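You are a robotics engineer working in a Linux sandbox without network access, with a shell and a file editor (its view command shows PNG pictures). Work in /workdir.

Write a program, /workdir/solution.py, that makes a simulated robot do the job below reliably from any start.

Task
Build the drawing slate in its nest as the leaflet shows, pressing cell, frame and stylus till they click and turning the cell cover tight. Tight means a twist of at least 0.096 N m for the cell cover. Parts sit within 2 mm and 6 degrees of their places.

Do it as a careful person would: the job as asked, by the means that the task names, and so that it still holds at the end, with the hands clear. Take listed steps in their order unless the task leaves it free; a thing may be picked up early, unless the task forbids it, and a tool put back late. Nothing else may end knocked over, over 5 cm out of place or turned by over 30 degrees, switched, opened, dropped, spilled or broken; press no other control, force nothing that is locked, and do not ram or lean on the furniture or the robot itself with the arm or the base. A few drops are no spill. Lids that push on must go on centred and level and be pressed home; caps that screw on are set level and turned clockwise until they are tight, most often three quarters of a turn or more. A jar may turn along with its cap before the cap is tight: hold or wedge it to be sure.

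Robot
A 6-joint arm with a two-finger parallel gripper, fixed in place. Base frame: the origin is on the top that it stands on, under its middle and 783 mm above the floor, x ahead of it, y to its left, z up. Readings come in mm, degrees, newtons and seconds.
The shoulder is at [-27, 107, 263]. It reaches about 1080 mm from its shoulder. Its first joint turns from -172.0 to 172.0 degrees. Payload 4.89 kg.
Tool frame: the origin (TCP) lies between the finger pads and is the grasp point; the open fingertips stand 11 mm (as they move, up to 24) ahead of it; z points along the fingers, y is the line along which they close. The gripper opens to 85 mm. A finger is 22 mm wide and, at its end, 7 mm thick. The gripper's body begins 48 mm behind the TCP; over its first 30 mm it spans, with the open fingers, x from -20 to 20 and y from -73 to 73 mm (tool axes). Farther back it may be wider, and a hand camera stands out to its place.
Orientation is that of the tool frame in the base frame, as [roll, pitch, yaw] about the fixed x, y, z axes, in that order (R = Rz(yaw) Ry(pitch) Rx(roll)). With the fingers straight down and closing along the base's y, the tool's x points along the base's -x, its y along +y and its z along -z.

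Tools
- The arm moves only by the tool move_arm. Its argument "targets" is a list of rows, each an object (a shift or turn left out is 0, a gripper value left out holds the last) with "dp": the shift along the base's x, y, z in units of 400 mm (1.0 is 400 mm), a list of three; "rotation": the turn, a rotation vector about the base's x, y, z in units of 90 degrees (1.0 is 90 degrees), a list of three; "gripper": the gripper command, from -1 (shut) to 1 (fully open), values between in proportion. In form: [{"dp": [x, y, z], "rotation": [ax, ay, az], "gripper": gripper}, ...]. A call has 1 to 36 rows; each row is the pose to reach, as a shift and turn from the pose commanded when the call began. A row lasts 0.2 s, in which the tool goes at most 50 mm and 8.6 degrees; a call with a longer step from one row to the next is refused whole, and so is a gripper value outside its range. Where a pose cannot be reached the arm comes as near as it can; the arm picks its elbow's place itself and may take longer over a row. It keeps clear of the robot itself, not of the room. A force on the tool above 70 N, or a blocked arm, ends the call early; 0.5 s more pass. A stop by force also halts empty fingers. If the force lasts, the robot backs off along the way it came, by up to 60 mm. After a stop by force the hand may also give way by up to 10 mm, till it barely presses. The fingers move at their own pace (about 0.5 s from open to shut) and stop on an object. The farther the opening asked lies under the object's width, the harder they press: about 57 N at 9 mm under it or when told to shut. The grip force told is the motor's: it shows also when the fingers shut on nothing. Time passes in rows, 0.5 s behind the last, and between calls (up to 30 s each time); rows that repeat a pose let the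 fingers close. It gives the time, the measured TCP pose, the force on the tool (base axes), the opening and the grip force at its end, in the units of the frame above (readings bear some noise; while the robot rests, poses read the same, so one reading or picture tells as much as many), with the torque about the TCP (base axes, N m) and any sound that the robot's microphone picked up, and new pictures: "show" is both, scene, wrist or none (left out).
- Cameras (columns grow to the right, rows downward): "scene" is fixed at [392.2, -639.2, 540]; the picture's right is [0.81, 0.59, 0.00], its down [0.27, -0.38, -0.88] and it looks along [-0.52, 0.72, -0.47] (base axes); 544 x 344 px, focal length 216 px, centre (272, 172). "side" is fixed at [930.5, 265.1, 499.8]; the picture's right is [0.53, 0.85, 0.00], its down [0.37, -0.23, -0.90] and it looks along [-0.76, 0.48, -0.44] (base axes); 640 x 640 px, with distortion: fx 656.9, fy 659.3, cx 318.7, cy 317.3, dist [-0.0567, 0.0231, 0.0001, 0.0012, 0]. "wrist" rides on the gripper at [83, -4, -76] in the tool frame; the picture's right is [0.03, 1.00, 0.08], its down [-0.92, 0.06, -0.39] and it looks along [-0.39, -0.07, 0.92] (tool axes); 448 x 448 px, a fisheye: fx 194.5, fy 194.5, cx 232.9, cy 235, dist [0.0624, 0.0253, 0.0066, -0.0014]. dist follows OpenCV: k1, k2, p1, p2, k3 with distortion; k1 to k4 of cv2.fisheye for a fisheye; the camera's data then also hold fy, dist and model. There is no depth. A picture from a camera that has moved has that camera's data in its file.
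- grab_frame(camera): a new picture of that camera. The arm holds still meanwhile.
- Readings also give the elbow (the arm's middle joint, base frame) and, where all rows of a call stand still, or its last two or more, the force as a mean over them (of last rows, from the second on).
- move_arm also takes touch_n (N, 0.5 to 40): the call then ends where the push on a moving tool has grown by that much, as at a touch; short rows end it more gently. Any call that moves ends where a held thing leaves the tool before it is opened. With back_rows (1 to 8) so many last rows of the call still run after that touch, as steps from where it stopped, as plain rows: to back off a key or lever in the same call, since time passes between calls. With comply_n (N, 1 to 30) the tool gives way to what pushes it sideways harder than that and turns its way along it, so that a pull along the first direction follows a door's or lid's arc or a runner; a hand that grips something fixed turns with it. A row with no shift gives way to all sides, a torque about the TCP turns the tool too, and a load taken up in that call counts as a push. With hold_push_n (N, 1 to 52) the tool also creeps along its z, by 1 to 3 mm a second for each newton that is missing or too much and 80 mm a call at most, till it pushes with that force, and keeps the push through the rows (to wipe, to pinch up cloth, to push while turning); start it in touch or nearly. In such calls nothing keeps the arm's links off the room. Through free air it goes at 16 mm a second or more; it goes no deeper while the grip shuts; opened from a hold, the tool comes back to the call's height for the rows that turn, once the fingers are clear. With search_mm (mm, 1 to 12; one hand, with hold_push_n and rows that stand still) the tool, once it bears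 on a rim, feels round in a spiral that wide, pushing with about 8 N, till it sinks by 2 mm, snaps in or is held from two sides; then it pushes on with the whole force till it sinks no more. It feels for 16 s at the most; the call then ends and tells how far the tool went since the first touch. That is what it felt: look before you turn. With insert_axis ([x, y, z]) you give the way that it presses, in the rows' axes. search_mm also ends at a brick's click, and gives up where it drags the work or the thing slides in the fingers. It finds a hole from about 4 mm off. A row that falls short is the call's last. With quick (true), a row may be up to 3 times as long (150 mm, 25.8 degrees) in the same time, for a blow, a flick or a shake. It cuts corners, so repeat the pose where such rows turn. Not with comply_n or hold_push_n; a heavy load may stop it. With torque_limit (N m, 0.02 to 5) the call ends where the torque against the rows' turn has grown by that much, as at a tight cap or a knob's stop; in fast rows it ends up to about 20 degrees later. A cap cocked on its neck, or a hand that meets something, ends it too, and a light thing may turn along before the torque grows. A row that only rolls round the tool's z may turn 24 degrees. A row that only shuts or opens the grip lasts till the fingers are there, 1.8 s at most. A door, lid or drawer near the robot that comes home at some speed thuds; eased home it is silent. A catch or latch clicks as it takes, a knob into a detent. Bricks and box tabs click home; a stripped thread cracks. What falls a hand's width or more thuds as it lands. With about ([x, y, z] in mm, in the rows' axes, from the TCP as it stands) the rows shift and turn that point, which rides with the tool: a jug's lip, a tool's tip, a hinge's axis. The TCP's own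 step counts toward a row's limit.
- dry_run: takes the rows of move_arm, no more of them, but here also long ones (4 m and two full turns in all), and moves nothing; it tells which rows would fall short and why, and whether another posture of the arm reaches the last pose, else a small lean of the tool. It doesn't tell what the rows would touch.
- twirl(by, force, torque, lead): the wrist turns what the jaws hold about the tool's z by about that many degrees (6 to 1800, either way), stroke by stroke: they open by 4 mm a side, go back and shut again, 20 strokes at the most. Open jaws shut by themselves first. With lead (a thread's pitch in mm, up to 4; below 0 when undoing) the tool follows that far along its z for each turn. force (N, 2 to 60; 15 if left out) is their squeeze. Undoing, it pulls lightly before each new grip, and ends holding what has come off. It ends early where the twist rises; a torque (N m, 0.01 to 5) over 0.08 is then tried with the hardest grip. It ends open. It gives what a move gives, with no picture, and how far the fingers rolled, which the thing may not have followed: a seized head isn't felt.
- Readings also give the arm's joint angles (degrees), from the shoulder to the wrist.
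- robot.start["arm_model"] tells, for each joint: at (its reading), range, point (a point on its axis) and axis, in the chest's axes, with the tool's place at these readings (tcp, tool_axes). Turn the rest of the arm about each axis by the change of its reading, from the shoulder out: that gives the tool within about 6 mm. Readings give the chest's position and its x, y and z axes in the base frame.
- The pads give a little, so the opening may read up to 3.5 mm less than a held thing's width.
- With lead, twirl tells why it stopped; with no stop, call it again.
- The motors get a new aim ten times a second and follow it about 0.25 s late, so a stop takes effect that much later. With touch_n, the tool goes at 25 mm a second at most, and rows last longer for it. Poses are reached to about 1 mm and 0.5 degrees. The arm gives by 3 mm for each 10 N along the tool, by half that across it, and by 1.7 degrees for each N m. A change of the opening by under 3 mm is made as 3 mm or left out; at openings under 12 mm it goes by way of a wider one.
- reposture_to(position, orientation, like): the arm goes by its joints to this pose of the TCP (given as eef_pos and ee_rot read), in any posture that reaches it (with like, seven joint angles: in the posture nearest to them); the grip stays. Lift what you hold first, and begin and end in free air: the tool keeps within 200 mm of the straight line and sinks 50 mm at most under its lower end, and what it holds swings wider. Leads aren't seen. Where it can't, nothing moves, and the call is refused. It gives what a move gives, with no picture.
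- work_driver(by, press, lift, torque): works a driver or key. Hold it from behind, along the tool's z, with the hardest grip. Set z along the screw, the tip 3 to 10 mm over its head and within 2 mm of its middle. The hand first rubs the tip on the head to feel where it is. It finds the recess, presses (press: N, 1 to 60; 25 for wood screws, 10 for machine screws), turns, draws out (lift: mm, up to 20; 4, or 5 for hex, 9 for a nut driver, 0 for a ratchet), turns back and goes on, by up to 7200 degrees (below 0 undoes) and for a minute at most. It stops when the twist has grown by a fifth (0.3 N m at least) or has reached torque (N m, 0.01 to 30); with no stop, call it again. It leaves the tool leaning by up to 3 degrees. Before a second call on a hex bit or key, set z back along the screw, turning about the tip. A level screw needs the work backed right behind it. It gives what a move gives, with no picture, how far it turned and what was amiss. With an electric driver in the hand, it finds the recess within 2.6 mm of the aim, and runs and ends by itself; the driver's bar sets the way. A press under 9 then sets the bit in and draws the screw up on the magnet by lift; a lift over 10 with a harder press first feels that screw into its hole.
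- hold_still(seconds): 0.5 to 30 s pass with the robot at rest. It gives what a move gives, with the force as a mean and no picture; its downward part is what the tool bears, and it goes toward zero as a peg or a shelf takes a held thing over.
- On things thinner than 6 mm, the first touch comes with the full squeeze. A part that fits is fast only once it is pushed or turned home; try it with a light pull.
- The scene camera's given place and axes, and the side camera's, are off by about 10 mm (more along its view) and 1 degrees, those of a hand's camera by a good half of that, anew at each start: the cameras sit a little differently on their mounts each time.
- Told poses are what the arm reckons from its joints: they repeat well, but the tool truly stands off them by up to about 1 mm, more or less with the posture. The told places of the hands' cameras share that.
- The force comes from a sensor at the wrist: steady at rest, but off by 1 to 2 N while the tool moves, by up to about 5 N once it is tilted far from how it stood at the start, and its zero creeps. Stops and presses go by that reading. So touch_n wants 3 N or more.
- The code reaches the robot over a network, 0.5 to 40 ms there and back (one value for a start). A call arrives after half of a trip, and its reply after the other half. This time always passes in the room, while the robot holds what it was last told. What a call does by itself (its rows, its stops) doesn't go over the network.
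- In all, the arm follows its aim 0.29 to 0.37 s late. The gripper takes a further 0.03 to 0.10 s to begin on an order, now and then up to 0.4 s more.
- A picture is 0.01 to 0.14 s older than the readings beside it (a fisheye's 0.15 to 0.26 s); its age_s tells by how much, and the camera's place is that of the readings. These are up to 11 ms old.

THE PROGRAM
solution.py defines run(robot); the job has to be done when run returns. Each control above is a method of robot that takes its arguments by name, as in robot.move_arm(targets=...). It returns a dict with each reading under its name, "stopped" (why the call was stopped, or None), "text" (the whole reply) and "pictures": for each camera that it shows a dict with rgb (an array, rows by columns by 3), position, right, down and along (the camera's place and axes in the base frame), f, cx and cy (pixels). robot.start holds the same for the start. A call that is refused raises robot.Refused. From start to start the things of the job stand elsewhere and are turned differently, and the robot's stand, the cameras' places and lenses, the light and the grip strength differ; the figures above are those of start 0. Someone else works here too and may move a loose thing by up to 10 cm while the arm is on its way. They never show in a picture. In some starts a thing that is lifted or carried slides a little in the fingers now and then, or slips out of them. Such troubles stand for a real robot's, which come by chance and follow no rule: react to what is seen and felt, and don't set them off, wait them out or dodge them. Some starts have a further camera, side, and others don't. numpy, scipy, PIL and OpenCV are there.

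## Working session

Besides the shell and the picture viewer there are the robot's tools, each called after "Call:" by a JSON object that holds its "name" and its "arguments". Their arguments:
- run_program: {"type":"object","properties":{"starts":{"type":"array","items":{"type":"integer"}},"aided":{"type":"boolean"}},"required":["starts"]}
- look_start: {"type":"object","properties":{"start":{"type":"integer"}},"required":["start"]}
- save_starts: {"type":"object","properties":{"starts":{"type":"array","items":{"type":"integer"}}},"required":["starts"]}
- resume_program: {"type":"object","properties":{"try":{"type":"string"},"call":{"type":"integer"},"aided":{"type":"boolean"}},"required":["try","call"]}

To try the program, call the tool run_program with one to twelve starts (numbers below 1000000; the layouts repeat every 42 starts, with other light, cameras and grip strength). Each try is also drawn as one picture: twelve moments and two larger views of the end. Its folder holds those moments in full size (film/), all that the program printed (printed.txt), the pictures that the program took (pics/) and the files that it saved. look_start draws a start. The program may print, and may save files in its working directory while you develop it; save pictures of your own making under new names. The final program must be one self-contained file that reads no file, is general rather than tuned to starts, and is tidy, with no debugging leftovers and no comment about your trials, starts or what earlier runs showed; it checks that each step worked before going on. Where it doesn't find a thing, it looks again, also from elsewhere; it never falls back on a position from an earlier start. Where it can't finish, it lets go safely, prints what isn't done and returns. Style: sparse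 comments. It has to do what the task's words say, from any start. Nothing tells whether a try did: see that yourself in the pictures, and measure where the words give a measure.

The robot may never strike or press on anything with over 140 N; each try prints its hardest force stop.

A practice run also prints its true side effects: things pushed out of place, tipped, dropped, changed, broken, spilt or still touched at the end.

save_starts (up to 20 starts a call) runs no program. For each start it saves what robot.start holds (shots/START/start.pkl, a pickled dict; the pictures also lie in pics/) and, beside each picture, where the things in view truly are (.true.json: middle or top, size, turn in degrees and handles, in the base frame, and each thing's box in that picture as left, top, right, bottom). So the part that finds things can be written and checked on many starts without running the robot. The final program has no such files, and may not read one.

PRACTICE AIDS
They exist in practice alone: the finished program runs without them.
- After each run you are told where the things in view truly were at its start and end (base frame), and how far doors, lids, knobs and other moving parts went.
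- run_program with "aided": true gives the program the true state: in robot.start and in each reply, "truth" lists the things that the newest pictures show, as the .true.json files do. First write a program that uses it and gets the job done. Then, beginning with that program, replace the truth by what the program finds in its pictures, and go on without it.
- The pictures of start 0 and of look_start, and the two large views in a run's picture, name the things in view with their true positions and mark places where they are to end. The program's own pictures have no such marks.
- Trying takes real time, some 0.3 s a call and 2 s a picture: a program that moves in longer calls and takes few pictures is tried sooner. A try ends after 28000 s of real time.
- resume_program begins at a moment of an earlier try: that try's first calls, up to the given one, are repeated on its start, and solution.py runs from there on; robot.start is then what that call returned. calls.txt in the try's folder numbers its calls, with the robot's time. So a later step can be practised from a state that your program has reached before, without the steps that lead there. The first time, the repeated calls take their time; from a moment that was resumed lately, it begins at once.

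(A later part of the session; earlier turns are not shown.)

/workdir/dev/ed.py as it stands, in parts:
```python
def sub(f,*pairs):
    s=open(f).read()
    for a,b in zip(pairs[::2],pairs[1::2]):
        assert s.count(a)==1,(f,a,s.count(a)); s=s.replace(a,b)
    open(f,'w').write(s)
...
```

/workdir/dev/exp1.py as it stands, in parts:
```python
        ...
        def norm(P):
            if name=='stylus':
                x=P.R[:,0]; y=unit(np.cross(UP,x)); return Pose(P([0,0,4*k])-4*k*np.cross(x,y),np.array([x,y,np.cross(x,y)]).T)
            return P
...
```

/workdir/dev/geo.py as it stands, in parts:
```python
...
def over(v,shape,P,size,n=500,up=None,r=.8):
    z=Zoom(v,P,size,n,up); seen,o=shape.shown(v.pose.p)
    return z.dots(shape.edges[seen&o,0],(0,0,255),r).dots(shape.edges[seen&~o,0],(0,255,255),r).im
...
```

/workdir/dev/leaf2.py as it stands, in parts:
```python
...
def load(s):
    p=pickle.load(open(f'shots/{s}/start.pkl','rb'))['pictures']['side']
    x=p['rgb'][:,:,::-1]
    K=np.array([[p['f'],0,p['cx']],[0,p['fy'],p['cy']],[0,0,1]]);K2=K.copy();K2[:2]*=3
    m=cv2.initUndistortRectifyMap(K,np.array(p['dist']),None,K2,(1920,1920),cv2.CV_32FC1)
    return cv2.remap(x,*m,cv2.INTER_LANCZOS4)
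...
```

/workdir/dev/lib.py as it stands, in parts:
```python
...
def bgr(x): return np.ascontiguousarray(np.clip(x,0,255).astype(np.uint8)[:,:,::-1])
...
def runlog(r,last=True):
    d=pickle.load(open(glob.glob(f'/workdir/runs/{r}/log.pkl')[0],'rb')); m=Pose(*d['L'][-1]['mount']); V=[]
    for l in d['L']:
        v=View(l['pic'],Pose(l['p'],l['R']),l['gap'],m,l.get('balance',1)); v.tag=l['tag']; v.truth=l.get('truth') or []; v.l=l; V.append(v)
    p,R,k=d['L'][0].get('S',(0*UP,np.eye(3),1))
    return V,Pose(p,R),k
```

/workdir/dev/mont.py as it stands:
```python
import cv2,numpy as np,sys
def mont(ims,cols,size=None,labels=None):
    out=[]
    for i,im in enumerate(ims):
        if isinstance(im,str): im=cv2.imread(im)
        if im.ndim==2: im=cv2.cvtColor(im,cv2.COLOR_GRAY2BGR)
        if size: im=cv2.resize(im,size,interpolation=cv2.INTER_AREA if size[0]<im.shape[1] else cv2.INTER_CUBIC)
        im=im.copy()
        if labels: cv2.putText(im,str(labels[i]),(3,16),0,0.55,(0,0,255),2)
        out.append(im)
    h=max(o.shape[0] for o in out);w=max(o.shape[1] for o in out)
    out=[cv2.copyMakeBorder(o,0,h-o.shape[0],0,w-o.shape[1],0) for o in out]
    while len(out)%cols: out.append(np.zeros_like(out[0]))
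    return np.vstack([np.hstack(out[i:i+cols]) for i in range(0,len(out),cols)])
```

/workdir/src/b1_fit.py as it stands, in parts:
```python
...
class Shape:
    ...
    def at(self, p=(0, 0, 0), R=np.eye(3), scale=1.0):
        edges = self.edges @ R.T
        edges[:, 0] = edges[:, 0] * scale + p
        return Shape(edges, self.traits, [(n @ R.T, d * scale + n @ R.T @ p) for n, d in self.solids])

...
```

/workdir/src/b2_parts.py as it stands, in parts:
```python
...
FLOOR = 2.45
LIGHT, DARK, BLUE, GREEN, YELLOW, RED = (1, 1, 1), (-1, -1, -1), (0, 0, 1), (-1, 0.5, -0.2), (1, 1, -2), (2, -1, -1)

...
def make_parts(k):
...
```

```bash
cd /workdir && cat src/d2_job.py dev/hook.py dev/lib.py dev/geo.py dev/build.sh; cat runs/021_start1/log.txt
```

```text
# ---------------------------------------------------------------- choosing a grip

@dataclass
class Move:
    """A way to take a part to a goal; hold is the tool's pose in the part's frame."""
    cost: float
    hold: Pose
    width: float
    goal: Pose = None


def holds(part, leans):
    shifts = (0, -5, 5, -10, 10) if part.colour and part.size[0] < 30 else (0,)
    for (x, y, tip, yaw, width, cost), flip, lean in itertools.product(part.grips, (0, 180), leans):
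        for shift in [np.clip(0.6 * lean, -8, 8)] if lean else shifts:
            R = down(yaw + flip) @ turn([0, lean, 0])
            middle = [x, y, tip + max(0, 11 * abs(R[2, 0]) - 1.2)] + shift * down(yaw + flip)[:, 0]
            yield Move(cost + abs(lean) / 2 + abs(shift), Pose(middle - R[:, 2] * tip_length(width), R), width)


def finger_points(width, spare):
    """The undersides of the fingers as they close on that width."""
    tip, reach = tip_length(width), width / 2 + np.linspace(1, spare + 7.5, 5)
    knuckle = reach[-1] + np.array([4, 9])
    return np.r_[corners(np.linspace(-11, 11, 9), np.r_[reach, -reach], [tip]),
                 corners((-11, 0, 11), np.r_[knuckle, -knuckle], [tip - 8])]


def clutter(view, tool, width):
    """How uneven the picture is where the fingers would come down."""
    steps = []
    for side in (-1, 1):
        spots = corners(np.linspace(-12, 12, 13), side * (width / 2 + np.linspace(3, 13, 6)), [tip_length(width)])
        colours = view.sample(view.project(tool(spots))).reshape(13, 6, 3)
        steps += [np.linalg.norm(np.diff(colours, axis=axis), axis=-1).ravel() for axis in (0, 1)]
    return np.clip(np.concatenate(steps) / 30 - 0.5, 0, 1).mean()


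# ---------------------------------------------------------------- the job

@dataclass
class Step:
    name: str
    carrier: str   # the part that its seat is on
    seat: tuple
    depth: float   # the height from which it enters the seat
    slack: float   # how far above the seat it may be let go
    top: float     # the height at which the fingers feel it
    clicks: bool = False


STEPS = [Step("magnet", "back", (-40, 0, FLOOR), 3, 2.2, 5),
         Step("magnet", "back", (4, 0, FLOOR), 3, 2.2, 5),
         Step("board", "back", (53, 0, 6.6), 4, 1.2, 4.6),
         Step("cell", "board", (0, 15.5, 1.6), 3, 2.5, 3.2, True),
         Step("slider", "back", (16, -37.8, FLOOR), 8, 3.5, 17),
         Step("key", "board", (0, -18.2, 1.6), 4, 1.6, 12.6),
         Step("screen", "back", (-18, 0, 8.9), 5, 1.8, 4),
         Step("frame", "back", (0, 0, 9.5), 11, 3.6, 6.7, True),
         Step("cover", "frame", (53, 15.5, 4.6), 4, 4.0, 13.6),
         Step("stylus", "frame", (-18, 36, 7.7), 7, 4.0, 8, True)]
POKES = [(0, 0), (1.2, 0), (-1.2, 0), (0, 1.1), (0, -1.1), (2.5, 0), (-2.5, 0)]


class Job:
    def __init__(self, robot):
        self.arm = Arm(robot)
        self.bench, self.taken_from, self.blocked = None, None, []
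        self.todo = list(STEPS)

    def build(self):
        self.bench = Bench(self.arm)
        self.carriers = {"back": self.bench.slate}
        while self.todo:
            self.install(self.todo[0])
            self.todo.pop(0)

    def install(self, step):
        bench, trouble = self.bench, None
        goal = self.carriers[step.carrier] @ Pose(np.multiply(step.seat, bench.scale))
        for _ in range(10):
            try:
                if self.bring(step, goal):
                    seen = self.finish(step, goal)
                    bench.leads[step.name].pop(0)
                    bench.seated.append(seen)
                    self.carriers[step.name] = spun(seen.pose.yaw, [*seen.pose.p[:2], goal.p[2]])
                    return
            except Trouble as error:
                LOG("TROUBLE", step.name, str(error)[:150])
                trouble = error
                self.let_go()
        raise Missing(f"the {step.name} would not go in: {trouble}")

    def bring(self, step, goal):
        """Puts the part on its seat, or else makes one move toward that; tells which."""
        bench = self.bench
        seen = self.uncovered(step.name)
        if seen.part.body:
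            self.stand_up(seen)
            return False
        goals = [(0, goal @ spun(yaw)) for yaw in range(0, 360, seen.part.period or 15)]
        move = self.choose(seen, goals, 6 if step.name in ("magnet", "cell") else 30)
        if not move:
            if step.name in ("magnet", "cell", "slider", "key"):
                self.shelve(seen, [(0, self.rest(yaw)) for yaw in range(0, 360, 15)])
            else:
                self.shelve(seen, self.clearings(seen, (-60, -35, 35, 60)))
            return False
        self.pick(seen, move)
        self.insert(seen.part, move, step)
        return True

    def uncovered(self, name):
        """Finds a part, first moving away what lies on it."""
        bench = self.bench
        for lead in bench.leads[name][:1]:
            for other in bench.others(lead):
                if other.part.name in ("frame", "stylus") and other.distance(lead.outline, 2) < 4:
                    other = bench.find(other.part.name)
                    if other.distance(lead.outline, 2) < -3:
                        self.shelve(other, self.clearings(other, (0, -20, 20)))
        return bench.find(name)

    def rest(self, yaw, ahead=0.0):
        """A bare spot on the back's floor, for changing the grip."""
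        return self.bench.slate @ spun(yaw, np.multiply((-18, 24, FLOOR), self.bench.scale) + [0, ahead, 0])

    def clearings(self, seen, turns):
        """Places beside the nest to set a part down, the nearer and roomier the cheaper."""
        bench, goals = self.bench, []
        for x, y, yaw in itertools.product(range(-420, -130, 12), range(-150, 90, 12), turns):
            there = Sighting(seen.part, spun(seen.pose.yaw + yaw, bench.slate([x, y, 8])))
            outline = there.outline
            room = min([other.distance(outline, 2) for other in bench.others(seen)]
                       + [there.distance(other.pose.p, 2) for other in bench.others(seen)]
                       + [-box_distance(bench.slate.inv()(outline)[:, :2] - [-300, -30], [200, 175]).max()])
            goals.append((np.linalg.norm(there.pose.p - seen.pose.p) / 10 + 3 * max(0, 20 - room), there.pose))
        return sorted(goals, key=lambda goal: goal[0])[:40]

    def choose(self, seen, goals, most_lean):
        """The best grip that serves both where the part lies and at one of the goals."""
        arm, distance = self.arm, self.bench.obstacles(seen)

        def cost_at(tool, width, spare):
            cost = max(arm.strain(tool), arm.strain(tool.shifted(35 * UP)))
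            return cost if cost == np.inf else cost + 8 * max(0, 1.5 - distance(tool(finger_points(width, spare))))
        moves = list(holds(seen.part, [lean for lean in (0, -6, 6, -12, 12, -18, 18, -24, 24, -30, 30) if abs(lean) <= most_lean]))
        for move in moves:
            tool = seen.pose @ move.hold
            move.cost += cost_at(tool, move.width, 4)
            if move.cost < np.inf:
                move.cost += 40 * clutter(seen.views[0], tool, move.width)
                move.cost += 25 * sum(np.linalg.norm(q.p - tool.p) < 7 and abs(q.R[:, 1] @ tool.R[:, 1]) > 0.8 for q in self.blocked)
        best = Move(np.inf, None, 0)
        for move in sorted(moves, key=lambda move: move.cost):
            for extra, goal in goals:
                if move.cost + extra + 1 < best.cost:
                    cost = move.cost + extra + cost_at(goal @ move.hold, move.width, 2.5)
                    if cost < best.cost:
                        best = Move(cost, move.hold, move.width, goal)
        if best.goal: LOG("choose", best.cost, best.width, best.hold.p, "lean", 180 - best.hold.tilt, "yaw", wrap((best.goal @ best.hold).yaw + 180 - self.bench.slate.yaw))
        return best if best.goal else None

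    def pick(self, seen, move):
        """Takes a part, and corrects the move's hold to how it truly sits in the fingers."""
        arm, part, pose = self.arm, seen.part, seen.pose
        lowest = move.hold(corners((-11, 11), [0], [tip_length(move.width)]))[:, 2].min()
        above, play = part.size[2] - lowest + 5, 1.0
        if part.name in ("magnet", "cell", "board") and pose.tilt < 3:
            tool = pose @ move.hold
            if part.name == "board":
                tool = Pose(pose(lowest * UP) - tool.R[:, 2] * tip_length(0), tool.R)
            arm.travel(tool.shifted((above + 2) * UP), self.bench.level, 0)
            if not arm.feel(11):
                raise Trouble(f"the {part.name} is no longer there")
            arm.push(2)
            LOG("felt", arm.tip - part.size[2] - pose.p[2])
            pose, play = pose.shifted((arm.tip - part.size[2] - pose.p[2]) * UP), 0.0
            arm.shift(8 * UP)
        up = pose.R[:, 2]
        arm.travel((pose @ move.hold).shifted((above + 6) * up), self.bench.level if play else -np.inf, move.width + 16)
        views = seen.views + [arm.look()]
        pose, match = refine(views, part.shape, pose, (1, play, pose.tilt > 1, 2))
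        pose = levelled(part, pose)
        LOG("pre", pose.p - seen.pose.p, match, sight=Sighting(part, pose, views))
        if match[-1] < 0.2:
            raise Trouble(f"the {part.name} is no longer there")
        tool = pose @ move.hold
        arm.settle(tool.shifted(above * up), move.width + 8)
        if arm.feel(above, 1.5, up):
            LOG("touched", (arm.pose.p - tool.p) @ up)
            if (arm.pose.p - tool.p) @ up > min(2.5, (above - 5) / 2):
                self.blocked.append(tool)
                raise Trouble(f"something is in the way beside the {part.name}")
            arm.shift(0.5 * up)
        off = tool.inv()(arm.pose.p) * [1, 0, 1]
        arm.jaws(move.width - 6)
        LOG("grip", off, arm.gap - move.width, arm.reply["grasp_force"], shot=1)
        if not -3.5 < arm.gap - move.width < 2.5:
            self.blocked.append(tool)
            raise Trouble(f"the {part.name} was not gripped")
        move.hold, self.taken_from = move.hold @ Pose(off), arm.pose
        body = corners((-0.5, 0, 0.5), (-0.5, 0, 0.5), [0.5]) * part.size
        arm.load = np.c_[move.hold.inv()(body), np.zeros(len(body))]
        self.lead = seen
        arm.through([arm.aim.shifted(12 * up)], step=5)

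    def insert(self, part, move, step):
        """Lowers the held part into its seat, feeling about for it if need be, and lets go."""
        arm, tool = self.arm, move.goal @ move.hold
        above = step.depth + 3.5
        arm.travel(tool.shifted((above + 6) * UP), self.bench.level + (15 if part.name == "frame" else 0))
        LOG("carried", arm.gap - move.width, shot=1)

        def poke(x, y):
            arm.settle(tool.shifted(tool.R @ [x, y, 0] * [1, 1, 0] + above * UP))
            arm.feel(above + 2.5, 1.0)
            LOG("poke", x, y, tool.inv()(arm.pose.p), arm.reply["ft_force"])
            return arm.pose.p[2] - tool.p[2]
        heights = []
        for x, y in POKES:
            heights.append(poke(x, y))
            if heights[-1] < step.slack or np.ptp(heights) > 1.3:
                break
        if heights[-1] > step.slack and heights[-1] > max(heights) - 1.3:
            poke(*POKES[np.argmin(heights + 0.15 * np.arange(len(heights)))])
        self.release(move)

    def release(self, move):
        arm = self.arm
        arm.jaws(move.width + 5)
        self.lead.pose, self.taken_from, arm.load = move.goal, None, arm.load[:0]
        arm.through([arm.aim.shifted(16 * UP)], step=5)

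    def shelve(self, seen, goals, move=None):
        """Sets a part down for the while."""
        move = move or self.choose(seen, goals, 30)
        if not move:
            raise Missing(f"the {seen.part.name} is out of reach")
        self.pick(seen, move)
        self.arm.travel((move.goal @ move.hold).shifted(12 * UP), self.bench.level + 15)
        self.arm.feel(32, 1.5)
        LOG("shelved", self.arm.pose.p - (move.goal @ move.hold).p, shot=1)
        self.release(move)

    def stand_up(self, seen):
        """Lays a fallen key or slider on the bare spot with its top to the front, or tips it upright from there."""
        bench, part, pose = self.bench, seen.part, seen.pose
        resting = np.linalg.norm(pose.p - self.rest(0).p) < 6
        views = seen.views
        if resting:
            views = [bench.look_at(pose.p, 36, yaws=[yaw]) for yaw in range(-100, 101, 20)]
        votes = [chamfer_vote(view, part, refine([view], part.shape, pose, (1, 0, 0, 2))[0]) for view in views]
        LOG("votes", np.array(votes), sight=Sighting(part, pose, views))
        if sum(votes) < 0:
            pose = seen.pose = pose @ spun(180)
        body = pose @ part.body
        way = heading(body.R[:, 2])
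        if not resting or abs(wrap(way - bench.slate.yaw + 90)) > 25:
            return self.shelve(seen, [(abs(yaw) / 2, self.rest(yaw - 90 + pose.yaw - way)) for yaw in (0, -15, 15, -60, 60, 180)])
        length, width = bench.parts[part.name].size[2], abs(np.cross(UP, part.body.R[:, 2])) @ part.size
        R = down(way) @ turn([0, 55, 0])
        corner = pose.p + (min(12.3, 0.83 * length) - length / 2) * body.R[:, 2] + 0.3 * UP
        tool = Pose(corner + R @ [11, 0, -tip_length(width)], R)
        upright = down(bench.slate.yaw + 90) @ turn([0, -35, 0]) @ R.T @ body.R
        goal = Pose(self.rest(0, 6).p, upright) @ part.body.inv()
        self.shelve(seen, None, Move(0, pose.inv() @ tool, width, goal))

    def finish(self, step, goal):
        """Checks by eye that the part is on its seat, drives it home, and checks by touch that it is down."""
        seen = self.check(step, goal)
        if step.name == "cover":
            self.tighten(seen.part, Pose([*seen.pose.p[:2], goal.p[2]], goal.R))
        if step.name not in ("slider", "key"):
            self.press(step, Pose([*seen.pose.p[:2], goal.p[2]], goal.R))
            seen = self.check(step, goal)
        return seen

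    def check(self, step, goal):
        part = self.bench.parts[step.name]
        seen = self.bench.inspect(replace(part, shape=part.shape.only(lambda x, y, z: z >= part.sunk - 0.1)), goal.p)
        if seen:
            self.lead.pose, off = seen.pose, goal.inv() @ seen.pose
            LOG("CHECK", step.name, off.p, off.yaw, off.tilt)
            askew = abs(wrap(off.yaw, part.period)) if part.period else 0
            if not seen.part.body and np.linalg.norm(off.p[:2]) < 2 and askew < 5.5 and off.p[2] < step.depth + 1:
                return seen
        raise Trouble(f"the {step.name} is off its seat")

    def press(self, step, goal):
        arm, k = self.arm, self.bench.scale
        gap, x = (64 * k, -6 * k) if step.name == "frame" else (0, 0)
        top = goal([x, 0, step.top * k])
        yaws = (0, 180) if self.bench.parts[step.name].period else range(0, 360, 15)
        tool = min((Pose(top + (tip_length(gap) + 8) * UP, down(goal.yaw + yaw)) for yaw in yaws), key=arm.strain)
        arm.travel(tool, self.bench.level, gap)
        arm.sounds = ""
        arm.feel(11)
        arm.push(3)
        LOG("press", step.name, arm.tip - top[2])
        for force in (8, 14, 20, 27, 34, 42, 50) if step.clicks else ():
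            arm.push(force)
            LOG("push", force, arm.tip - top[2], arm.sounds)
            if "snap" in arm.sounds:
                break
        if step.clicks:
            arm.push(3)
        height = arm.tip - top[2]
        LOG("HEIGHT", step.name, height, arm.sounds)
        arm.shift(12 * UP)
        if height > 1.1:
            raise Trouble(f"the {step.name} stands too high")

    def tighten(self, part, goal):
        """Turns the cover by its rim, in strokes as long as the leaflet leaves room for."""
        arm, width = self.arm, part.grips[0, 4]
        strokes = []
        for lean in (0, -5, 5, -9, 9):
            R = down(arm.bearing(goal.p)) @ turn([0, lean, 0])
            hold = Pose((3.2 * self.bench.scale + 8 * abs(R[2, 0])) * UP - R[:, 2] * tip_length(width), R)
            arc = [spun(yaw, goal.p) @ hold for yaw in range(150, -151, -3)]
            for allowed, run in itertools.groupby(arc, arm.allows):
                run = list(run)
                spare = max(0, len(run) - 41) // 2
                strokes.append((allowed * min(len(run), 41) - 2 * abs(lean), run[spare:spare + 41]))
        stroke, turned = max(strokes, key=lambda stroke: stroke[0])[1], 0.0
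        while turned < 760 and len(stroke) > 4:
            arm.travel(stroke[0].shifted(9 * UP), self.bench.level - 10, width + 5)
            arm.settle(arm.aim)
            if arm.feel(9, 1.5):
                raise Trouble("the fingers did not get round the cover")
            zero = arm.reply["moment"][2]
            arm.jaws(width - 7)
            LOG("stroke", len(stroke), 180 - stroke[0].tilt, arm.gap - width, arm.reply["ft_force"], arm.reply["moment"], zero)
            stopped = arm.push(4, stroke[:1] * 3 + stroke[1:], torque_limit=0.12)
            twist = 0.0
            at = int(np.argmin([np.linalg.norm(turn_of(q.R @ arm.pose.R.T)) for q in stroke]))
            while stopped and twist < 0.2 and at + 1 < len(stroke):
                at += 1
                arm.follow([Pose([*stroke[at].p[:2], arm.aim.p[2]], stroke[at].R)] * 3)
                twist = arm.reply["moment"][2] - zero
                LOG("twist", at, twist)
            turned += 3 * at
            LOG("turned", turned, arm.tip - goal.p[2], arm.reply["moment"], arm.sounds, str(stopped)[:60])
            arm.follow([arm.pose] * 2)
            arm.jaws(width + 4)
            arm.shift(12 * UP, 5)
            if twist >= 0.2:
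                return
        raise Trouble("the cover's thread did not take")

    def let_go(self):
        """Puts back what is held, opens the fingers and lifts them clear."""
        arm = self.arm
        if self.taken_from:
            if "left the tool" in arm.reply["text"] or arm.reply["grasp_force"] < 3:
                self.lead.pose = Pose([*arm.pose.p[:2], self.bench.slate.p[2]])
            else:
                with suppress(Trouble):
                    arm.travel(self.taken_from.shifted(8 * UP), self.bench.level)
                arm.feel(arm.tip - self.bench.slate.p[2] + 10, 1.5)
        self.taken_from, arm.load = None, arm.load[:0]
        arm.jaws(arm.gap + 6)
        if self.bench:
            arm.shift(max(0.0, self.bench.level - arm.pose.p[2]) * UP, 8)

    def withdraw(self):
        self.let_go()
        if self.bench:
            with suppress(Trouble):
                self.bench.look_at(self.bench.slate([-60, -20, 0]), 140)


def run(robot):
    job = Job(robot)
    try:
        job.build()
    except (Trouble, Missing, robot.Refused) as error:
        print(f"Stopped: {error}. Not done: {', '.join(step.name for step in job.todo)}.")
    job.withdraw()


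# ---- dev hook
import pickle,traceback
np.set_printoptions(suppress=True,precision=2,linewidth=200)
NAMES=dict(magnet='round magnet',cell='coin cell',cover='cell cover',key='erase key',slider='lock slider',stylus='stylus',board='slate circuit board',screen='screen panel',frame='slate frame')
_L=[];_T=[];_S=[];_J=[]
def _look(self):
    r=self.robot.grab_frame(camera='wrist'); pic=r['pictures']['wrist']
    _L.append(dict(tag='',pic=pic,p=self.pose.p,R=self.pose.R,gap=self.gap,truth=r.get('truth'),mount=(self.mount.p.copy(),self.mount.R.copy()),balance=self.balance))
    v=View(pic,self.pose,self.gap,self.mount,self.balance); v.i=len(_L)-1
    return v
Arm.look=_look
def LOG(*a,sight=None,shot=0):
    job=_J[0]; arm=job.arm; a=list(a)
    if shot and arm.robot.start.get('truth'): arm.look(); _L[-1]['tag']=job.lead_name()+':'+a[0]
    if sight:
        _S.append(dict(tag=a[0],name=sight.part.name,p=sight.pose.p,R=sight.pose.R,size=sight.part.size,views=[v.i for v in sight.views]))
        T=[t for t in _L[-1]['truth'] or [] if t['name']==NAMES[sight.part.name]]
        if T:
            c=sight.pose(UP*sight.part.size[2]*(1 if sight.part.name=='frame' else .5)); t=min(T,key=lambda t:np.linalg.norm(t['centre']-c))
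            a+=['| err',c-t['centre'],wrap(sight.pose.yaw-t['yaw'],sight.part.period or 1e-3),'tilt',t['tilt']]
    _T.append(f"{arm.reply['time']:5.0f} #{len(_L)-1} "+' '.join(f'{x:.2f}' if isinstance(x,float) else ' '.join(str(x).split()) for x in a))
Job.lead_name=lambda self: self.todo[0].name
_init=Job.__init__
def _i(self,robot): _init(self,robot); _J.append(self)
Job.__init__=_i
_run=run
def run(robot):
    try: _run(robot)
    except Exception: _T.append(traceback.format_exc()); print(traceback.format_exc()[-500:])
    b=_J[0].bench
    if b: _L[0]['S']=(b.slate.p,b.slate.R,b.scale)
    pickle.dump(dict(L=_L,S=_S),open('log.pkl','wb')); open('log.txt','w').write('\n'.join(_T)+'\n')
    print('troubles',sum('TROUBLE' in t for t in _T))
import sys,glob,pickle,os,re
sys.path.insert(0,'/workdir/dev')
from mont import mont
for f in sorted(glob.glob('/workdir/src/*.py')): exec(compile(open(f).read(),f,'exec'))
np.set_printoptions(suppress=True,precision=2,linewidth=200)
def survey(s):
    f=sorted(g for g in glob.glob(f'/workdir/runs/*_start{s}/log.pkl') if 9<=int(g.split('/')[-2][:3])<=SURV)[-1]
    d=pickle.load(open(f,'rb')); m=Pose(); V=[]
    for l in d['L']:
        v=View(l['pic'],Pose(l['p'],l['R']),l['gap'],m); v.tag=l['tag']; v.truth=l['truth']; v.l=l; V.append(v)
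    return V,Pose(*d['S']),m
SURV=13
def truth(V,name):
    for v in V:
        t=[t for t in v.truth if t['name']==name]
        if t: return t
def bgr(x): return np.ascontiguousarray(np.clip(x,0,255).astype(np.uint8)[:,:,::-1])
def mosaic(V,S,step=1.5):
    acc=0;w=0
    for v in V:
        if v.tag in('over','nest'):
            P=Plan(v,S@Pose([-110,-50,0]),(760,500),step)
            G=P.place(np.stack(np.meshgrid(np.arange(P.rgb.shape[1]),np.arange(P.rgb.shape[0])),-1))
            k=(P.clear+1e-9)*(200/np.linalg.norm(G-v.pose.p,axis=-1))**30
            acc=acc+P.rgb*k[...,None];w=w+k[...,None]
    return bgr((acc/w)[::-1])
def close0():
    L=pickle.load(open('/workdir/runs/006_start0/log.pkl','rb')); x=np.load('/workdir/dev/x0.npy'); m=Pose(x[:3],turn(x[3:])); V=[]
    for l in L:
        v=View(l['pic'],tool_pose(dict(eef_pos=l['p'],ee_rot=l['rot'])),l['gap'],m); v.tag=l['tag']; v.truth=l['truth']; v.l=l; V.append(v)
    return V,m
class Zoom:
    """perspective crop aimed at a point"""
    def __init__(s,v,P,size,n=400,up=None):
        d=unit(np.array(P,float)-v.pose.p); ex=unit(np.cross(d,UP if up is None else up)); ey=np.cross(d,ex)
        s.v=v; s.P=np.array(P,float); s.R=np.array([ex,ey,d]).T; s.k=n/size; s.n=n
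        g=(np.arange(n)-(n-1)/2)/s.k; X,Y=np.meshgrid(g,g)
        uv=v.project(s.P+X[...,None]*ex+Y[...,None]*ey).astype(np.float32)
        s.im=bgr(cv2.remap(v.rgb,uv,None,cv2.INTER_CUBIC))
    def px(s,Q):
        q=(np.asarray(Q,float)-s.v.pose.p)@s.R; D=np.linalg.norm(s.P-s.v.pose.p)
        return q[...,:2]/q[...,2:]*D*s.k+(s.n-1)/2
    def dots(s,Q,c=(0,0,255),r=1):
        for p in s.px(Q).reshape(-1,2): cv2.circle(s.im,(int(p[0]*8),int(p[1]*8)),int(r*8),c,-1,cv2.LINE_AA,3)
        return s
def cal(s):
    V,S,m=survey(s); p,R,k,m.p,m.R=pickle.load(open('/workdir/dev/cal.pkl','rb'))[s]
    g=white_balance([v for v in V if v.tag=='nest'][0])
    for v in V: v.clear=v._clear_mask(); v.rgb=np.float32(v.rgb*g)
    return V,Pose(p,R),k
def runlog(r,last=True):
    d=pickle.load(open(glob.glob(f'/workdir/runs/{r}/log.pkl')[0],'rb')); m=Pose(*d['L'][-1]['mount']); V=[]
    for l in d['L']:
        v=View(l['pic'],Pose(l['p'],l['R']),l['gap'],m,l.get('balance',1)); v.tag=l['tag']; v.truth=l.get('truth') or []; v.l=l; V.append(v)
    p,R,k=d['L'][0].get('S',(0*UP,np.eye(3),1))
    return V,Pose(p,R),k
import sys; sys.path.insert(0,'/workdir/dev')
from lib import *
class NS(dict):
    __getattr__=dict.__getitem__
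_ob=oblong
def rect(l,w,l0,w0,r=0): return _ob(l0,w0,r)*[l/l0,w/w0]
def circ(d,d0): return circle(d0)*d/d0
def prism(o,z0,z1,full=False,**k):
    s=loft(o,(0,2),sharp=True,**{'tone':(1,1,1),**k}); s=s.only(lambda x,y,z:(z>1.9)|full); e=s.edges.copy(); e[:,0,2]=z0+e[:,0,2]/2*(z1-z0)
    sol=[(n,np.where(n[:,2]>.9,z1,np.where(n[:,2]<-.9,-z0,d))) for n,d in s.solids]
    return Shape(e,s.traits,sol)
def pfit(views,model,P,reaches=(4,3,2,1.5),inside=None):
    names=list(P); x0=np.array([P[n][0] for n in names],float)
    b=lambda x: model(NS(zip(names,x0+x)))
    x,q=fit(views,b,[P[n][1] for n in names],inside,reaches)
    r=NS(zip(names,x0+x)); print(' '.join(f'{n}={r[n]:.2f}' for n in names if P[n][1]),'q',q.round(2))
    return r,b(x)
def over(v,shape,P,size,n=500,up=None,r=.8):
    z=Zoom(v,P,size,n,up); seen,o=shape.shown(v.pose.p)
    return z.dots(shape.edges[seen&o,0],(0,0,255),r).dots(shape.edges[seen&~o,0],(0,255,255),r).im
def backmodel(p):
    k=1.005
    s=prism(rect(p.L,p.W,150,92,7),0,p.H,solid=False,tone=(-.3,0,1))
    s+=prism(rect(p.L-2*p.t,p.W-2*p.t,146,88,5),p.fl,p.H,hole=True)
    for x in (p.m1,p.m2):
        s+=(prism(circ(p.od,23),p.fl,p.rh,solid=False)+prism(circ(p.id,20),p.fl,p.rh,hole=True)).at([x,p.my,0])
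    for x in (p.r1,p.r2): s+=prism(rect(p.rw,56,2,56),p.fl,p.ribh).at([x,0,0])
    for sx in (-1,1):
        for sy in (-1,1):
            s+=prism(rect(9,p.bt,9,2),p.fl,p.bh).at([p.sx+sx*(p.bx-4),sy*(p.by+p.bt/2),0])
            s+=prism(rect(p.bt,9,2,9),p.fl,p.bh).at([p.sx+sx*(p.bx+p.bt/2),sy*(p.by-4),0])
    for x in (p.p1,p.p2): s+=(prism(circ(p.pd,6),p.fl,p.ph)+prism(circ(p.pd2,3),p.ph,p.ph2)).at([x,p.py,0])
    for y in (p.s1,p.s2): s+=prism(rect(p.sl,p.sw,14,2),p.fl,p.sh).at([p.sxx,y,0])
    s+=(prism(rect(p.kl+2*p.kt,p.kw+2*p.kt,18,11),p.fl,p.kh,solid=False)+prism(rect(p.kl,p.kw,16,9),p.fl,p.kh,hole=True)).at([p.kx,p.ky,0])
    return s.at([p.x,p.y,p.z],turn([p.a,p.b,0])@turn([0,0,p.yaw]),k)
cd /workdir
if [ "$1" = final ]; then cat src/*.py | grep -v 'LOG(' > solution.py; else cat src/*.py dev/hook.py > solution.py; fi
python -c "import ast;ast.parse(open('solution.py').read())" && wc -l solution.py
   83 #16 inspect magnet [ 19.45 -144.86 4.85] -77.18 0.00 [0.91 0.91] False | err [ 0.18 0.29 -1.33] -0.00 tilt 0
   83 #16 choose 1.40 16.86 [ 0. 0. 26.06] lean 0.00 yaw 15.00
   93 #16 felt 0.78
   96 #17 pre [-0.18 -0.24 0.78] [0.79 0.86 0.92] | err [ 0. 0.05 -0.55] 0.00 tilt 0
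  100 #18 grip [0.23 0. 0.07] -0.06 34.20
  106 #19 carried -0.06
  118 #19 poke 0 0 [-0.35 -0.17 -1.55] [-0.3, 0.4, 1.1]
  128 #21 inspect magnet [-38.24 0.07 4.19] -76.97 0.00 [0.56 0.65] False | err [-0.03 -1.22 1.1 ] 0.00 tilt 0
  128 #21 CHECK magnet [-0.77 0.07 1.9 ] -76.97 0.10
  136 #21 press magnet -0.03
  136 #21 HEIGHT magnet -0.03 
  143 #23 inspect magnet [-36.5 -0.01 1.57] -77.04 0.00 [0.68 0.64] False | err [ 0.44 0.46 -1.52] -0.00 tilt 0
  143 #23 CHECK magnet [ 0.97 -0.01 -0.72] -77.04 0.10
  150 #25 inspect magnet [ 118.07 -161.02 6.21] -76.88 0.00 [0.85 0.82] False | err [0.17 0.71 0.15] 0.00 tilt 0
  150 #25 choose 1.99 16.86 [ 0. 0. 26.06] lean 0.00 yaw -15.00
  162 #25 felt -0.79
  165 #26 pre [ 0.11 0.05 -0.79] [0.8 0.72 0.93] | err [ 0.28 0.76 -0.65] 0.00 tilt 0
  170 #27 grip [ 0.04 0. -0.73] -0.46 34.80
  175 #28 carried -0.46
  181 #28 poke 0 0 [ 0.13 -0.17 -0.79] [-0.2, -1.0, 0.7]
  193 #30 inspect magnet [ 3.65 -0.9 1.86] -76.97 0.00 [0.59 0.65] False | err [ 0.37 -0.62 -1.18] 0.00 tilt 0
  193 #30 CHECK magnet [-0.09 -0.9 -0.44] -76.97 0.10
  202 #30 press magnet 0.07
  202 #30 HEIGHT magnet 0.07 
  211 #32 inspect magnet [ 3.29 -0.26 3.32] -77.12 7.88 [0.7 0.69] False | err [-0.03 -0.74 0.26] 0.00 tilt 0
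  211 #32 CHECK magnet [-0.45 -0.26 1.03] -77.14 7.86
  217 #34 inspect board [-205.83 -27.64 5.82] 6.32 0.00 [0.66 0.57] False | err [ 0.16 0.25 -0.71] 0.28 tilt 0
  217 #34 choose 34.33 17.52 [ 1.85 -18.12 26.97] lean 12.00 yaw -30.02
  225 #34 felt -0.58
  228 #35 pre [ 0.09 0.17 -0.58] [0.59 0.61 0.56] | err [ 0.25 0.42 -1.29] 0.75 tilt 0
  241 #36 grip [-0.21 -0. -1.05] -0.02 37.50
  246 #37 carried -0.02
  250 #37 poke 0 0 [-0.52 -0.01 -0.72] [-0.6, -0.7, 0.1]
  265 #39 inspect board [49.25 0.32 5.29] 1.69 0.00 [0.44 0.35] False | err [-0.54 0.07 -1.87] 0.65 tilt 0
  265 #39 TROUBLE board the board is off its seat
```

```bash
cd /workdir && ls runs/021_start1 runs/021_start1/film | head -40; cat > dev/t.py <<'E'
from geo import *
V,S,k=runlog('021_start1')
d=pickle.load(open('/workdir/runs/021_start1/log.pkl','rb'))
P=make_parts(k)
ims=[]
for s in d['S']:
    if s['name']=='board' and s['tag']=='inspect':
        for i in s['views']:
            ims.append(over(V[i],P['board'].shape.at(s['p'],s['R']),s['p'],100,450))
for i in (36,37): ims.append(cv2.resize(bgr(V[i].rgb),(450,450)))
cv2.imwrite('v/a.png',np.vstack([np.hstack(ims[:3]),np.hstack(ims[3:6])]))
print(len(V),k)
E
python dev/t.py
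```

```text
runs/021_start1:
calls.txt
film
film.png
log.pkl
log.txt
pics
printed.txt
solution.py

runs/021_start1/film:
00_0s.png
01_23s.png
02_47s.png
03_79s.png
04_97s.png
05_119s.png
06_151s.png
07_179s.png
08_211s.png
09_250s.png
10_322s.png
11_377s.png
66 0.9367726492948891
```

View /workdir/v/a.png

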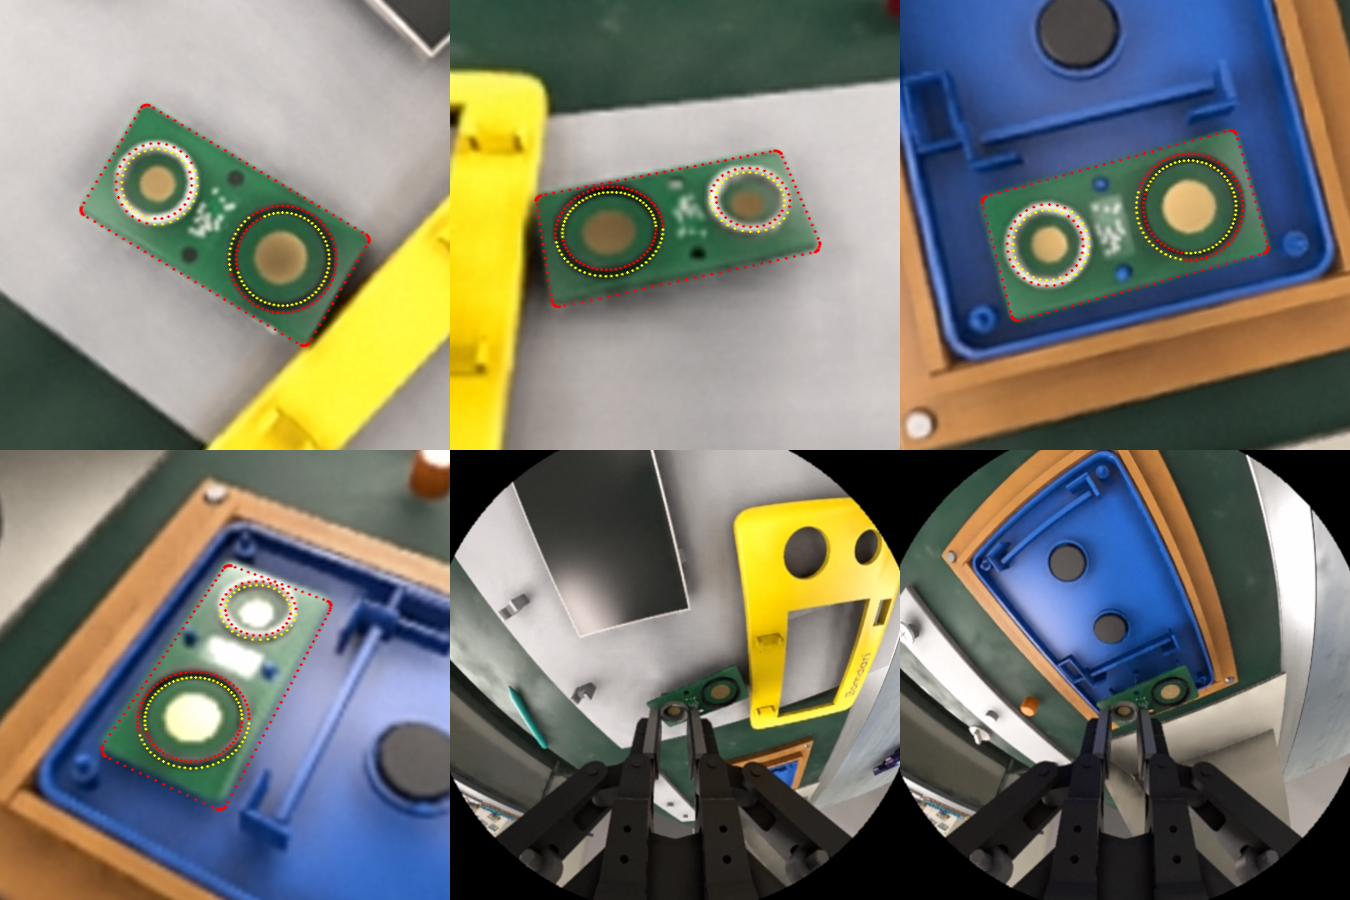

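```bash
cd /workdir && cat dev/ed.py; cat > dev/e.py <<'E'
from ed import *
sub('src/b2_parts.py','(-1, 0.5, -0.2)','(-0.7, 1, -0.7)')
sub('src/d2_job.py','np.linalg.norm(off.p[:2]) < 2 and','np.linalg.norm(off.p[:2]) < 2.6 and')
E
python dev/e.py; sh dev/build.sh; python dev/evalspot.py board | tail -40
```

```text
def sub(f,*pairs):
    s=open(f).read()
    for a,b in zip(pairs[::2],pairs[1::2]):
        assert s.count(a)==1,(f,a,s.count(a)); s=s.replace(a,b)
    open(f,'w').write(s)
def between(f,a,b,new):
    s=open(f).read(); assert s.count(a)==1,(a,s.count(a)); i=s.index(a); j=s.index(b,i+1) if b else len(s)
    open(f,'w').write(s[:i]+new+s[j:])
1389 solution.py
board missed [] t 1.2 (score false xy z yaw tilt q q)
[[ 0.3   0.    0.09 -2.38 -0.83  0.    0.54  0.46]
 [ 0.47  0.    0.64 -1.51  0.25  0.    0.7   0.59]
 [ 0.56  0.15  1.29 -0.02  1.1   0.    0.8   0.71]]
   bad [ 8.    0.46  0.    0.63 -2.17  0.58  0.    0.76  0.67]
   bad [15.    0.4   0.    0.74 -2.13  0.28  0.    0.55  0.57]
   bad [19.    0.47  0.    0.87 -2.1  -0.1   0.    0.7   0.6 ]
   bad [25.    0.36  0.    0.86 -2.38 -0.51  0.    0.73  0.64]
   bad [26.    0.5   0.    0.59 -2.33 -0.    0.    0.73  0.63]
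   bad [34.    0.45  0.14  0.12 -2.19  0.49  0.    0.79  0.54]
```

Call:
{"name": "run_program", "arguments": {"starts": [1], "aided": true}}

```text
start 1: the program ran to its end; ended at 631 s after 382 calls; force stops 0; side effects: none; picture: runs/022_start1/film.png
truly, at the start (base frame, mm): round magnet middle [331.0, 836.0, 6.0], turned -132.0 degrees; round magnet middle [293.0, 744.0, 6.0], turned -123.0 degrees; slate circuit board middle [128.0, 551.0, 6.0], turned 83.0 degrees; erase key middle [246.0, 796.0, -3.0], turned -107.0 degrees; lock slider middle [228.0, 608.0, -2.0], turned -64.0 degrees; screen panel middle [110.0, 448.0, 6.0], turned -112.0 degrees; coin cell middle [259.0, 651.0, 5.0], turned 67.0 degrees; slate frame middle [50.0, 557.0, 7.0], turned -110.0 degrees; cell cover middle [353.0, 747.0, -3.0], turned 25.0 degrees; stylus middle [277.0, 500.0, -6.0], turned 49.0 degrees; front shell middle [-176.0, 604.0, 1.0], turned 79.0 degrees; battery middle [-159.0, 647.0, 0.0], turned -99.0 degrees; toy handle number two middle [-171.0, 648.0, -3.0], turned -99.0 degrees; foam tray middle [-532.0, 536.0, 15.0], turned -100.0 degrees; slate parts board middle [82.0, 497.0, -1.0], turned 78.0 degrees; foam tray middle [-486.0, 784.0, 15.0], turned -101.0 degrees
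truly, at the end (base frame, mm): round magnet middle [149.0, 762.0, 3.0], turned 140.0 degrees; round magnet middle [139.0, 722.0, 3.0], turned -46.0 degrees; slate circuit board middle [160.0, 807.0, 7.0], turned 76.0 degrees; erase key middle [246.0, 796.0, -3.0], turned -107.0 degrees; lock slider middle [228.0, 608.0, -2.0], turned -64.0 degrees; screen panel middle [111.0, 448.0, 6.0], turned -113.0 degrees; coin cell middle [256.0, 637.0, -2.0], turned 85.0 degrees; slate frame middle [52.0, 557.0, 7.0], turned -110.0 degrees; cell cover middle [353.0, 747.0, -3.0], turned 25.0 degrees; stylus middle [277.0, 500.0, -6.0], turned 49.0 degrees; slate back middle [148.0, 758.0, 4.0], turned 76.0 degrees; small parts board middle [302.0, 770.0, -3.0], turned 71.0 degrees; slate parts board middle [83.0, 496.0, -1.0], turned 77.0 degrees; slate leaflet middle [216.0, 1079.0, 129.0], turned 77.0 degrees; battery middle [-113.0, 973.0, 0.0], turned -108.0 degrees; front shell middle [-135.0, 933.0, 1.0], turned 70.0 degrees
Stopped: the cell would not go in: the cell is no longer there. Not done: cell, slider, key, screen, frame, cover, stylus.
troubles 11
```

```bash
cd /workdir && tail -n +27 runs/022_start1/log.txt
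```

```text
  240 #34 inspect board [-205.52 -28.13 4.52] 6.63 0.00 [0.68 0.59] False | err [ 0.27 0.71 -1.77] 0.46 tilt 0
  240 #34 choose 34.32 17.48 [ 1.85 -18.08 26.97] lean 12.00 yaw -30.01
  248 #34 felt 0.56
  251 #35 pre [-0.06 -0.06 0.56] [0.65 0.6 0.53] | err [ 0.21 -0.35 -1.2 ] 0.57 tilt 0
  263 #35 touched 1.18
  266 #36 grip [-0.19 -0. -1.17] -6.28 0.10
  266 #36 TROUBLE board the board was not gripped
  273 #38 inspect frame [-218.54 49.88 2.49] 173.55 3.43 [0.78 0.69] False | err [-0.29 -0.22 -0.75] 0.38 tilt 4
  279 #40 inspect board [-204. -36.37 4.73] -5.88 0.00 [0.74 0.6 ] False | err [-0.37 0.32 -1.56] 0.95 tilt 0
  279 #40 choose 27.68 57.95 [-0.3 0. 18.65] lean 6.00 yaw -0.00
  287 #40 felt 0.06
  290 #41 pre [0. 0.03 0.06] [0.66 0.64 0.62] | err [-0.36 0.35 -1.5 ] 1.72 tilt 0
  297 #42 grip [-0.02 0. 0. ] 0.15 42.50
  301 #43 carried 0.15
  313 #43 poke 0 0 [-0.17 0.04 -5.46] [-0.2, -0.4, 1.0]
  318 #43 poke 1.20 0 [ 0.21 0.15 -6. ] [-0.5, -0.1, 0.5]
  326 #43 poke -1.20 0 [-1.72 -0.32 -5.7 ] [-0.2, -0.3, 0.8]
  337 #43 poke 0 1.10 [-0.32 1.3 -5.85] [-0.4, -0.6, 0.5]
  344 #43 poke 0 -1.10 [-0.96 -1.01 -5.78] [-0.3, -0.5, 0.8]
  347 #43 poke 2.50 0 [ 1.74 0.1 -6.07] [-0.6, -0.2, 0.8]
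  350 #43 poke -2.50 0 [-3.22 -0.07 -5.74] [-0.2, -0.3, 0.2]
  362 #43 poke 0 0 [ 0.1 0.29 -5.49] [-0.3, -1.2, 0.0]
  375 #45 inspect board [49.94 -0.58 5.03] -0.94 0.00 [0.61 0.53] False | err [-0.35 -0.26 -2.09] -0.11 tilt 0
  375 #45 CHECK board [ 0.4 -0.58 -1.14] -0.94 0.05
  388 #45 press board 0.97
  388 #45 HEIGHT board 0.97 
  402 #47 inspect board [50.23 -0.75 4.99] -0.69 0.00 [0.63 0.53] False | err [-0.12 -0.02 -2.12] 0.14 tilt 0
  402 #47 CHECK board [ 0.69 -0.75 -1.18] -0.69 0.05
  410 #49 inspect cell [ -79.18 -133.1 5.68] -9.42 0.00 [0.87 0.81] False | err [ 0.26 -0.18 -0.24] 0.00 tilt 0
  410 #49 choose 11.83 18.69 [ 0. 0. 25.16] lean 0.00 yaw -60.69
  419 #49 felt -0.05
  422 #50 pre [ 0.05 0.03 -0.05] [0.87 0.8 0.67] | err [-0.68 0.85 -0.28] -0.00 tilt 0
  430 #51 grip [ 0.18 0. -0.61] -5.39 0.60
  430 #51 TROUBLE cell the cell was not gripped
  438 #53 inspect cell [ -85.1 -133.26 3.84] -77.01 41.56 [0.71 0.73] False | err [-0.1 0.04 -0.45] 0.00 tilt 43
  438 #53 choose 10.06 18.69 [ 0. 0. 25.16] lean 0.00 yaw -60.69
  443 #54 pre [-0.08 0.03 0.43] [0.69 0.69 0.82] | err [-0.18 0.05 -0.03] -0.00 tilt 43
  446 #54 touched 5.25
  446 #54 TROUBLE cell something is in the way beside the cell
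  455 #56 inspect cell [ -93.76 -133.46 -1.05] -81.30 0.00 [0.86 0.78] False | err [0.29 0.55 0.03] 0.00 tilt 0
  455 #56 choose 12.97 18.69 [ 0. 0. 25.16] lean 0.00 yaw -60.69
  462 #56 felt 3.68
  465 #57 pre [-0.09 0.35 3.68] [0.82 0.15 0.14] | err [0.19 0.89 3.7 ] 0.00 tilt 0
  465 #57 TROUBLE cell the cell is no longer there
  473 #59 inspect cell [ -93.42 -133.44 -1.56] -81.11 0.00 [0.88 0.73] False | err [ 0.35 0.88 -0.48] -0.00 tilt 0
  473 #59 choose 12.17 18.69 [ 0. 0. 25.16] lean 0.00 yaw -60.69
  480 #59 felt 3.89
  483 #60 pre [-0.11 0.08 3.89] [0.86 0.17 0.14] | err [0.24 0.95 3.4 ] 0.00 tilt 0
  483 #60 TROUBLE cell the cell is no longer there
  491 #62 inspect cell [ -93.81 -133.43 -1.41] -81.02 0.00 [0.86 0.79] False | err [ 0.25 0.5 -0.33] 0.00 tilt 0
  491 #62 choose 12.65 18.69 [ 0. 0. 25.16] lean 0.00 yaw -60.69
  498 #62 felt 3.91
  501 #63 pre [-0.14 0.12 3.91] [0.83 0.15 0.16] | err [0.11 0.62 3.58] 0.00 tilt 0
  501 #63 TROUBLE cell the cell is no longer there
  509 #65 inspect cell [ -93.57 -133.45 -1.36] -81.15 0.00 [0.86 0.69] False | err [ 0.32 0.73 -0.28] -0.00 tilt 0
  509 #65 choose 12.70 18.69 [ 0. 0. 25.16] lean 0.00 yaw -60.69
  516 #65 felt 4.08
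  519 #66 pre [-0.06 0.08 4.08] [0.82 0.16 0.26] | err [0.27 0.81 3.8 ] -0.00 tilt 0
  529 #67 grip [-0.09 -0. 0.57] -5.79 0.00
  529 #67 TROUBLE cell the cell was not gripped
  537 #69 inspect cell [ -93.35 -132.79 -1.73] -81.71 0.00 [0.86 0.82] False | err [-0.27 0.1 -0.65] 0.00 tilt 0
  537 #69 choose 13.41 18.69 [ 0. 0. 25.16] lean 0.00 yaw -60.69
  547 #69 felt 0.43
  550 #70 pre [-0.05 -0.17 0.43] [0.8 0.8 0.87] | err [-0.32 -0.08 -0.22] 0.00 tilt 0
  553 #70 touched 5.65
  553 #70 TROUBLE cell something is in the way beside the cell
  562 #72 inspect cell [ -93.47 -132.8 -0.76] -81.56 0.00 [0.78 0.69] False | err [-0.29 -0.02 0.32] 0.00 tilt 0
  562 #72 choose 15.21 18.69 [ 0. 0. 25.16] lean 0.00 yaw -60.69
  572 #72 felt -0.42
  575 #73 pre [-0.03 0.11 -0.42] [0.74 0.7 0.71] | err [-0.32 0.09 -0.1 ] 0.00 tilt 0
  586 #73 touched 5.83
  586 #73 TROUBLE cell something is in the way beside the cell
  594 #75 inspect cell [ -93.4 -132.66 -1.07] -81.00 0.00 [0.9 0.77] False | err [-0.4 0.07 0.01] -0.00 tilt 0
  594 #75 choose 14.02 18.69 [ 0. 0. 25.16] lean 0.00 yaw -60.69
  602 #75 felt 3.61
  605 #76 pre [0.04 0.15 3.61] [0.9 0.2 0.14] | err [-0.37 0.22 3.62] -0.00 tilt 0
  605 #76 TROUBLE cell the cell is no longer there
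  613 #78 inspect cell [ -93.48 -132.68 -2.01] -81.42 0.00 [0.89 0.8 ] False | err [-0.4 -0.01 -0.93] 0.00 tilt 0
  613 #78 choose 13.76 18.69 [ 0. 0. 25.16] lean 0.00 yaw -60.69
  621 #78 felt 4.37
  624 #79 pre [-0.13 0.14 4.37] [0.87 0.17 0.17] | err [-0.53 0.14 3.44] 0.00 tilt 0
  624 #79 TROUBLE cell the cell is no longer there
```

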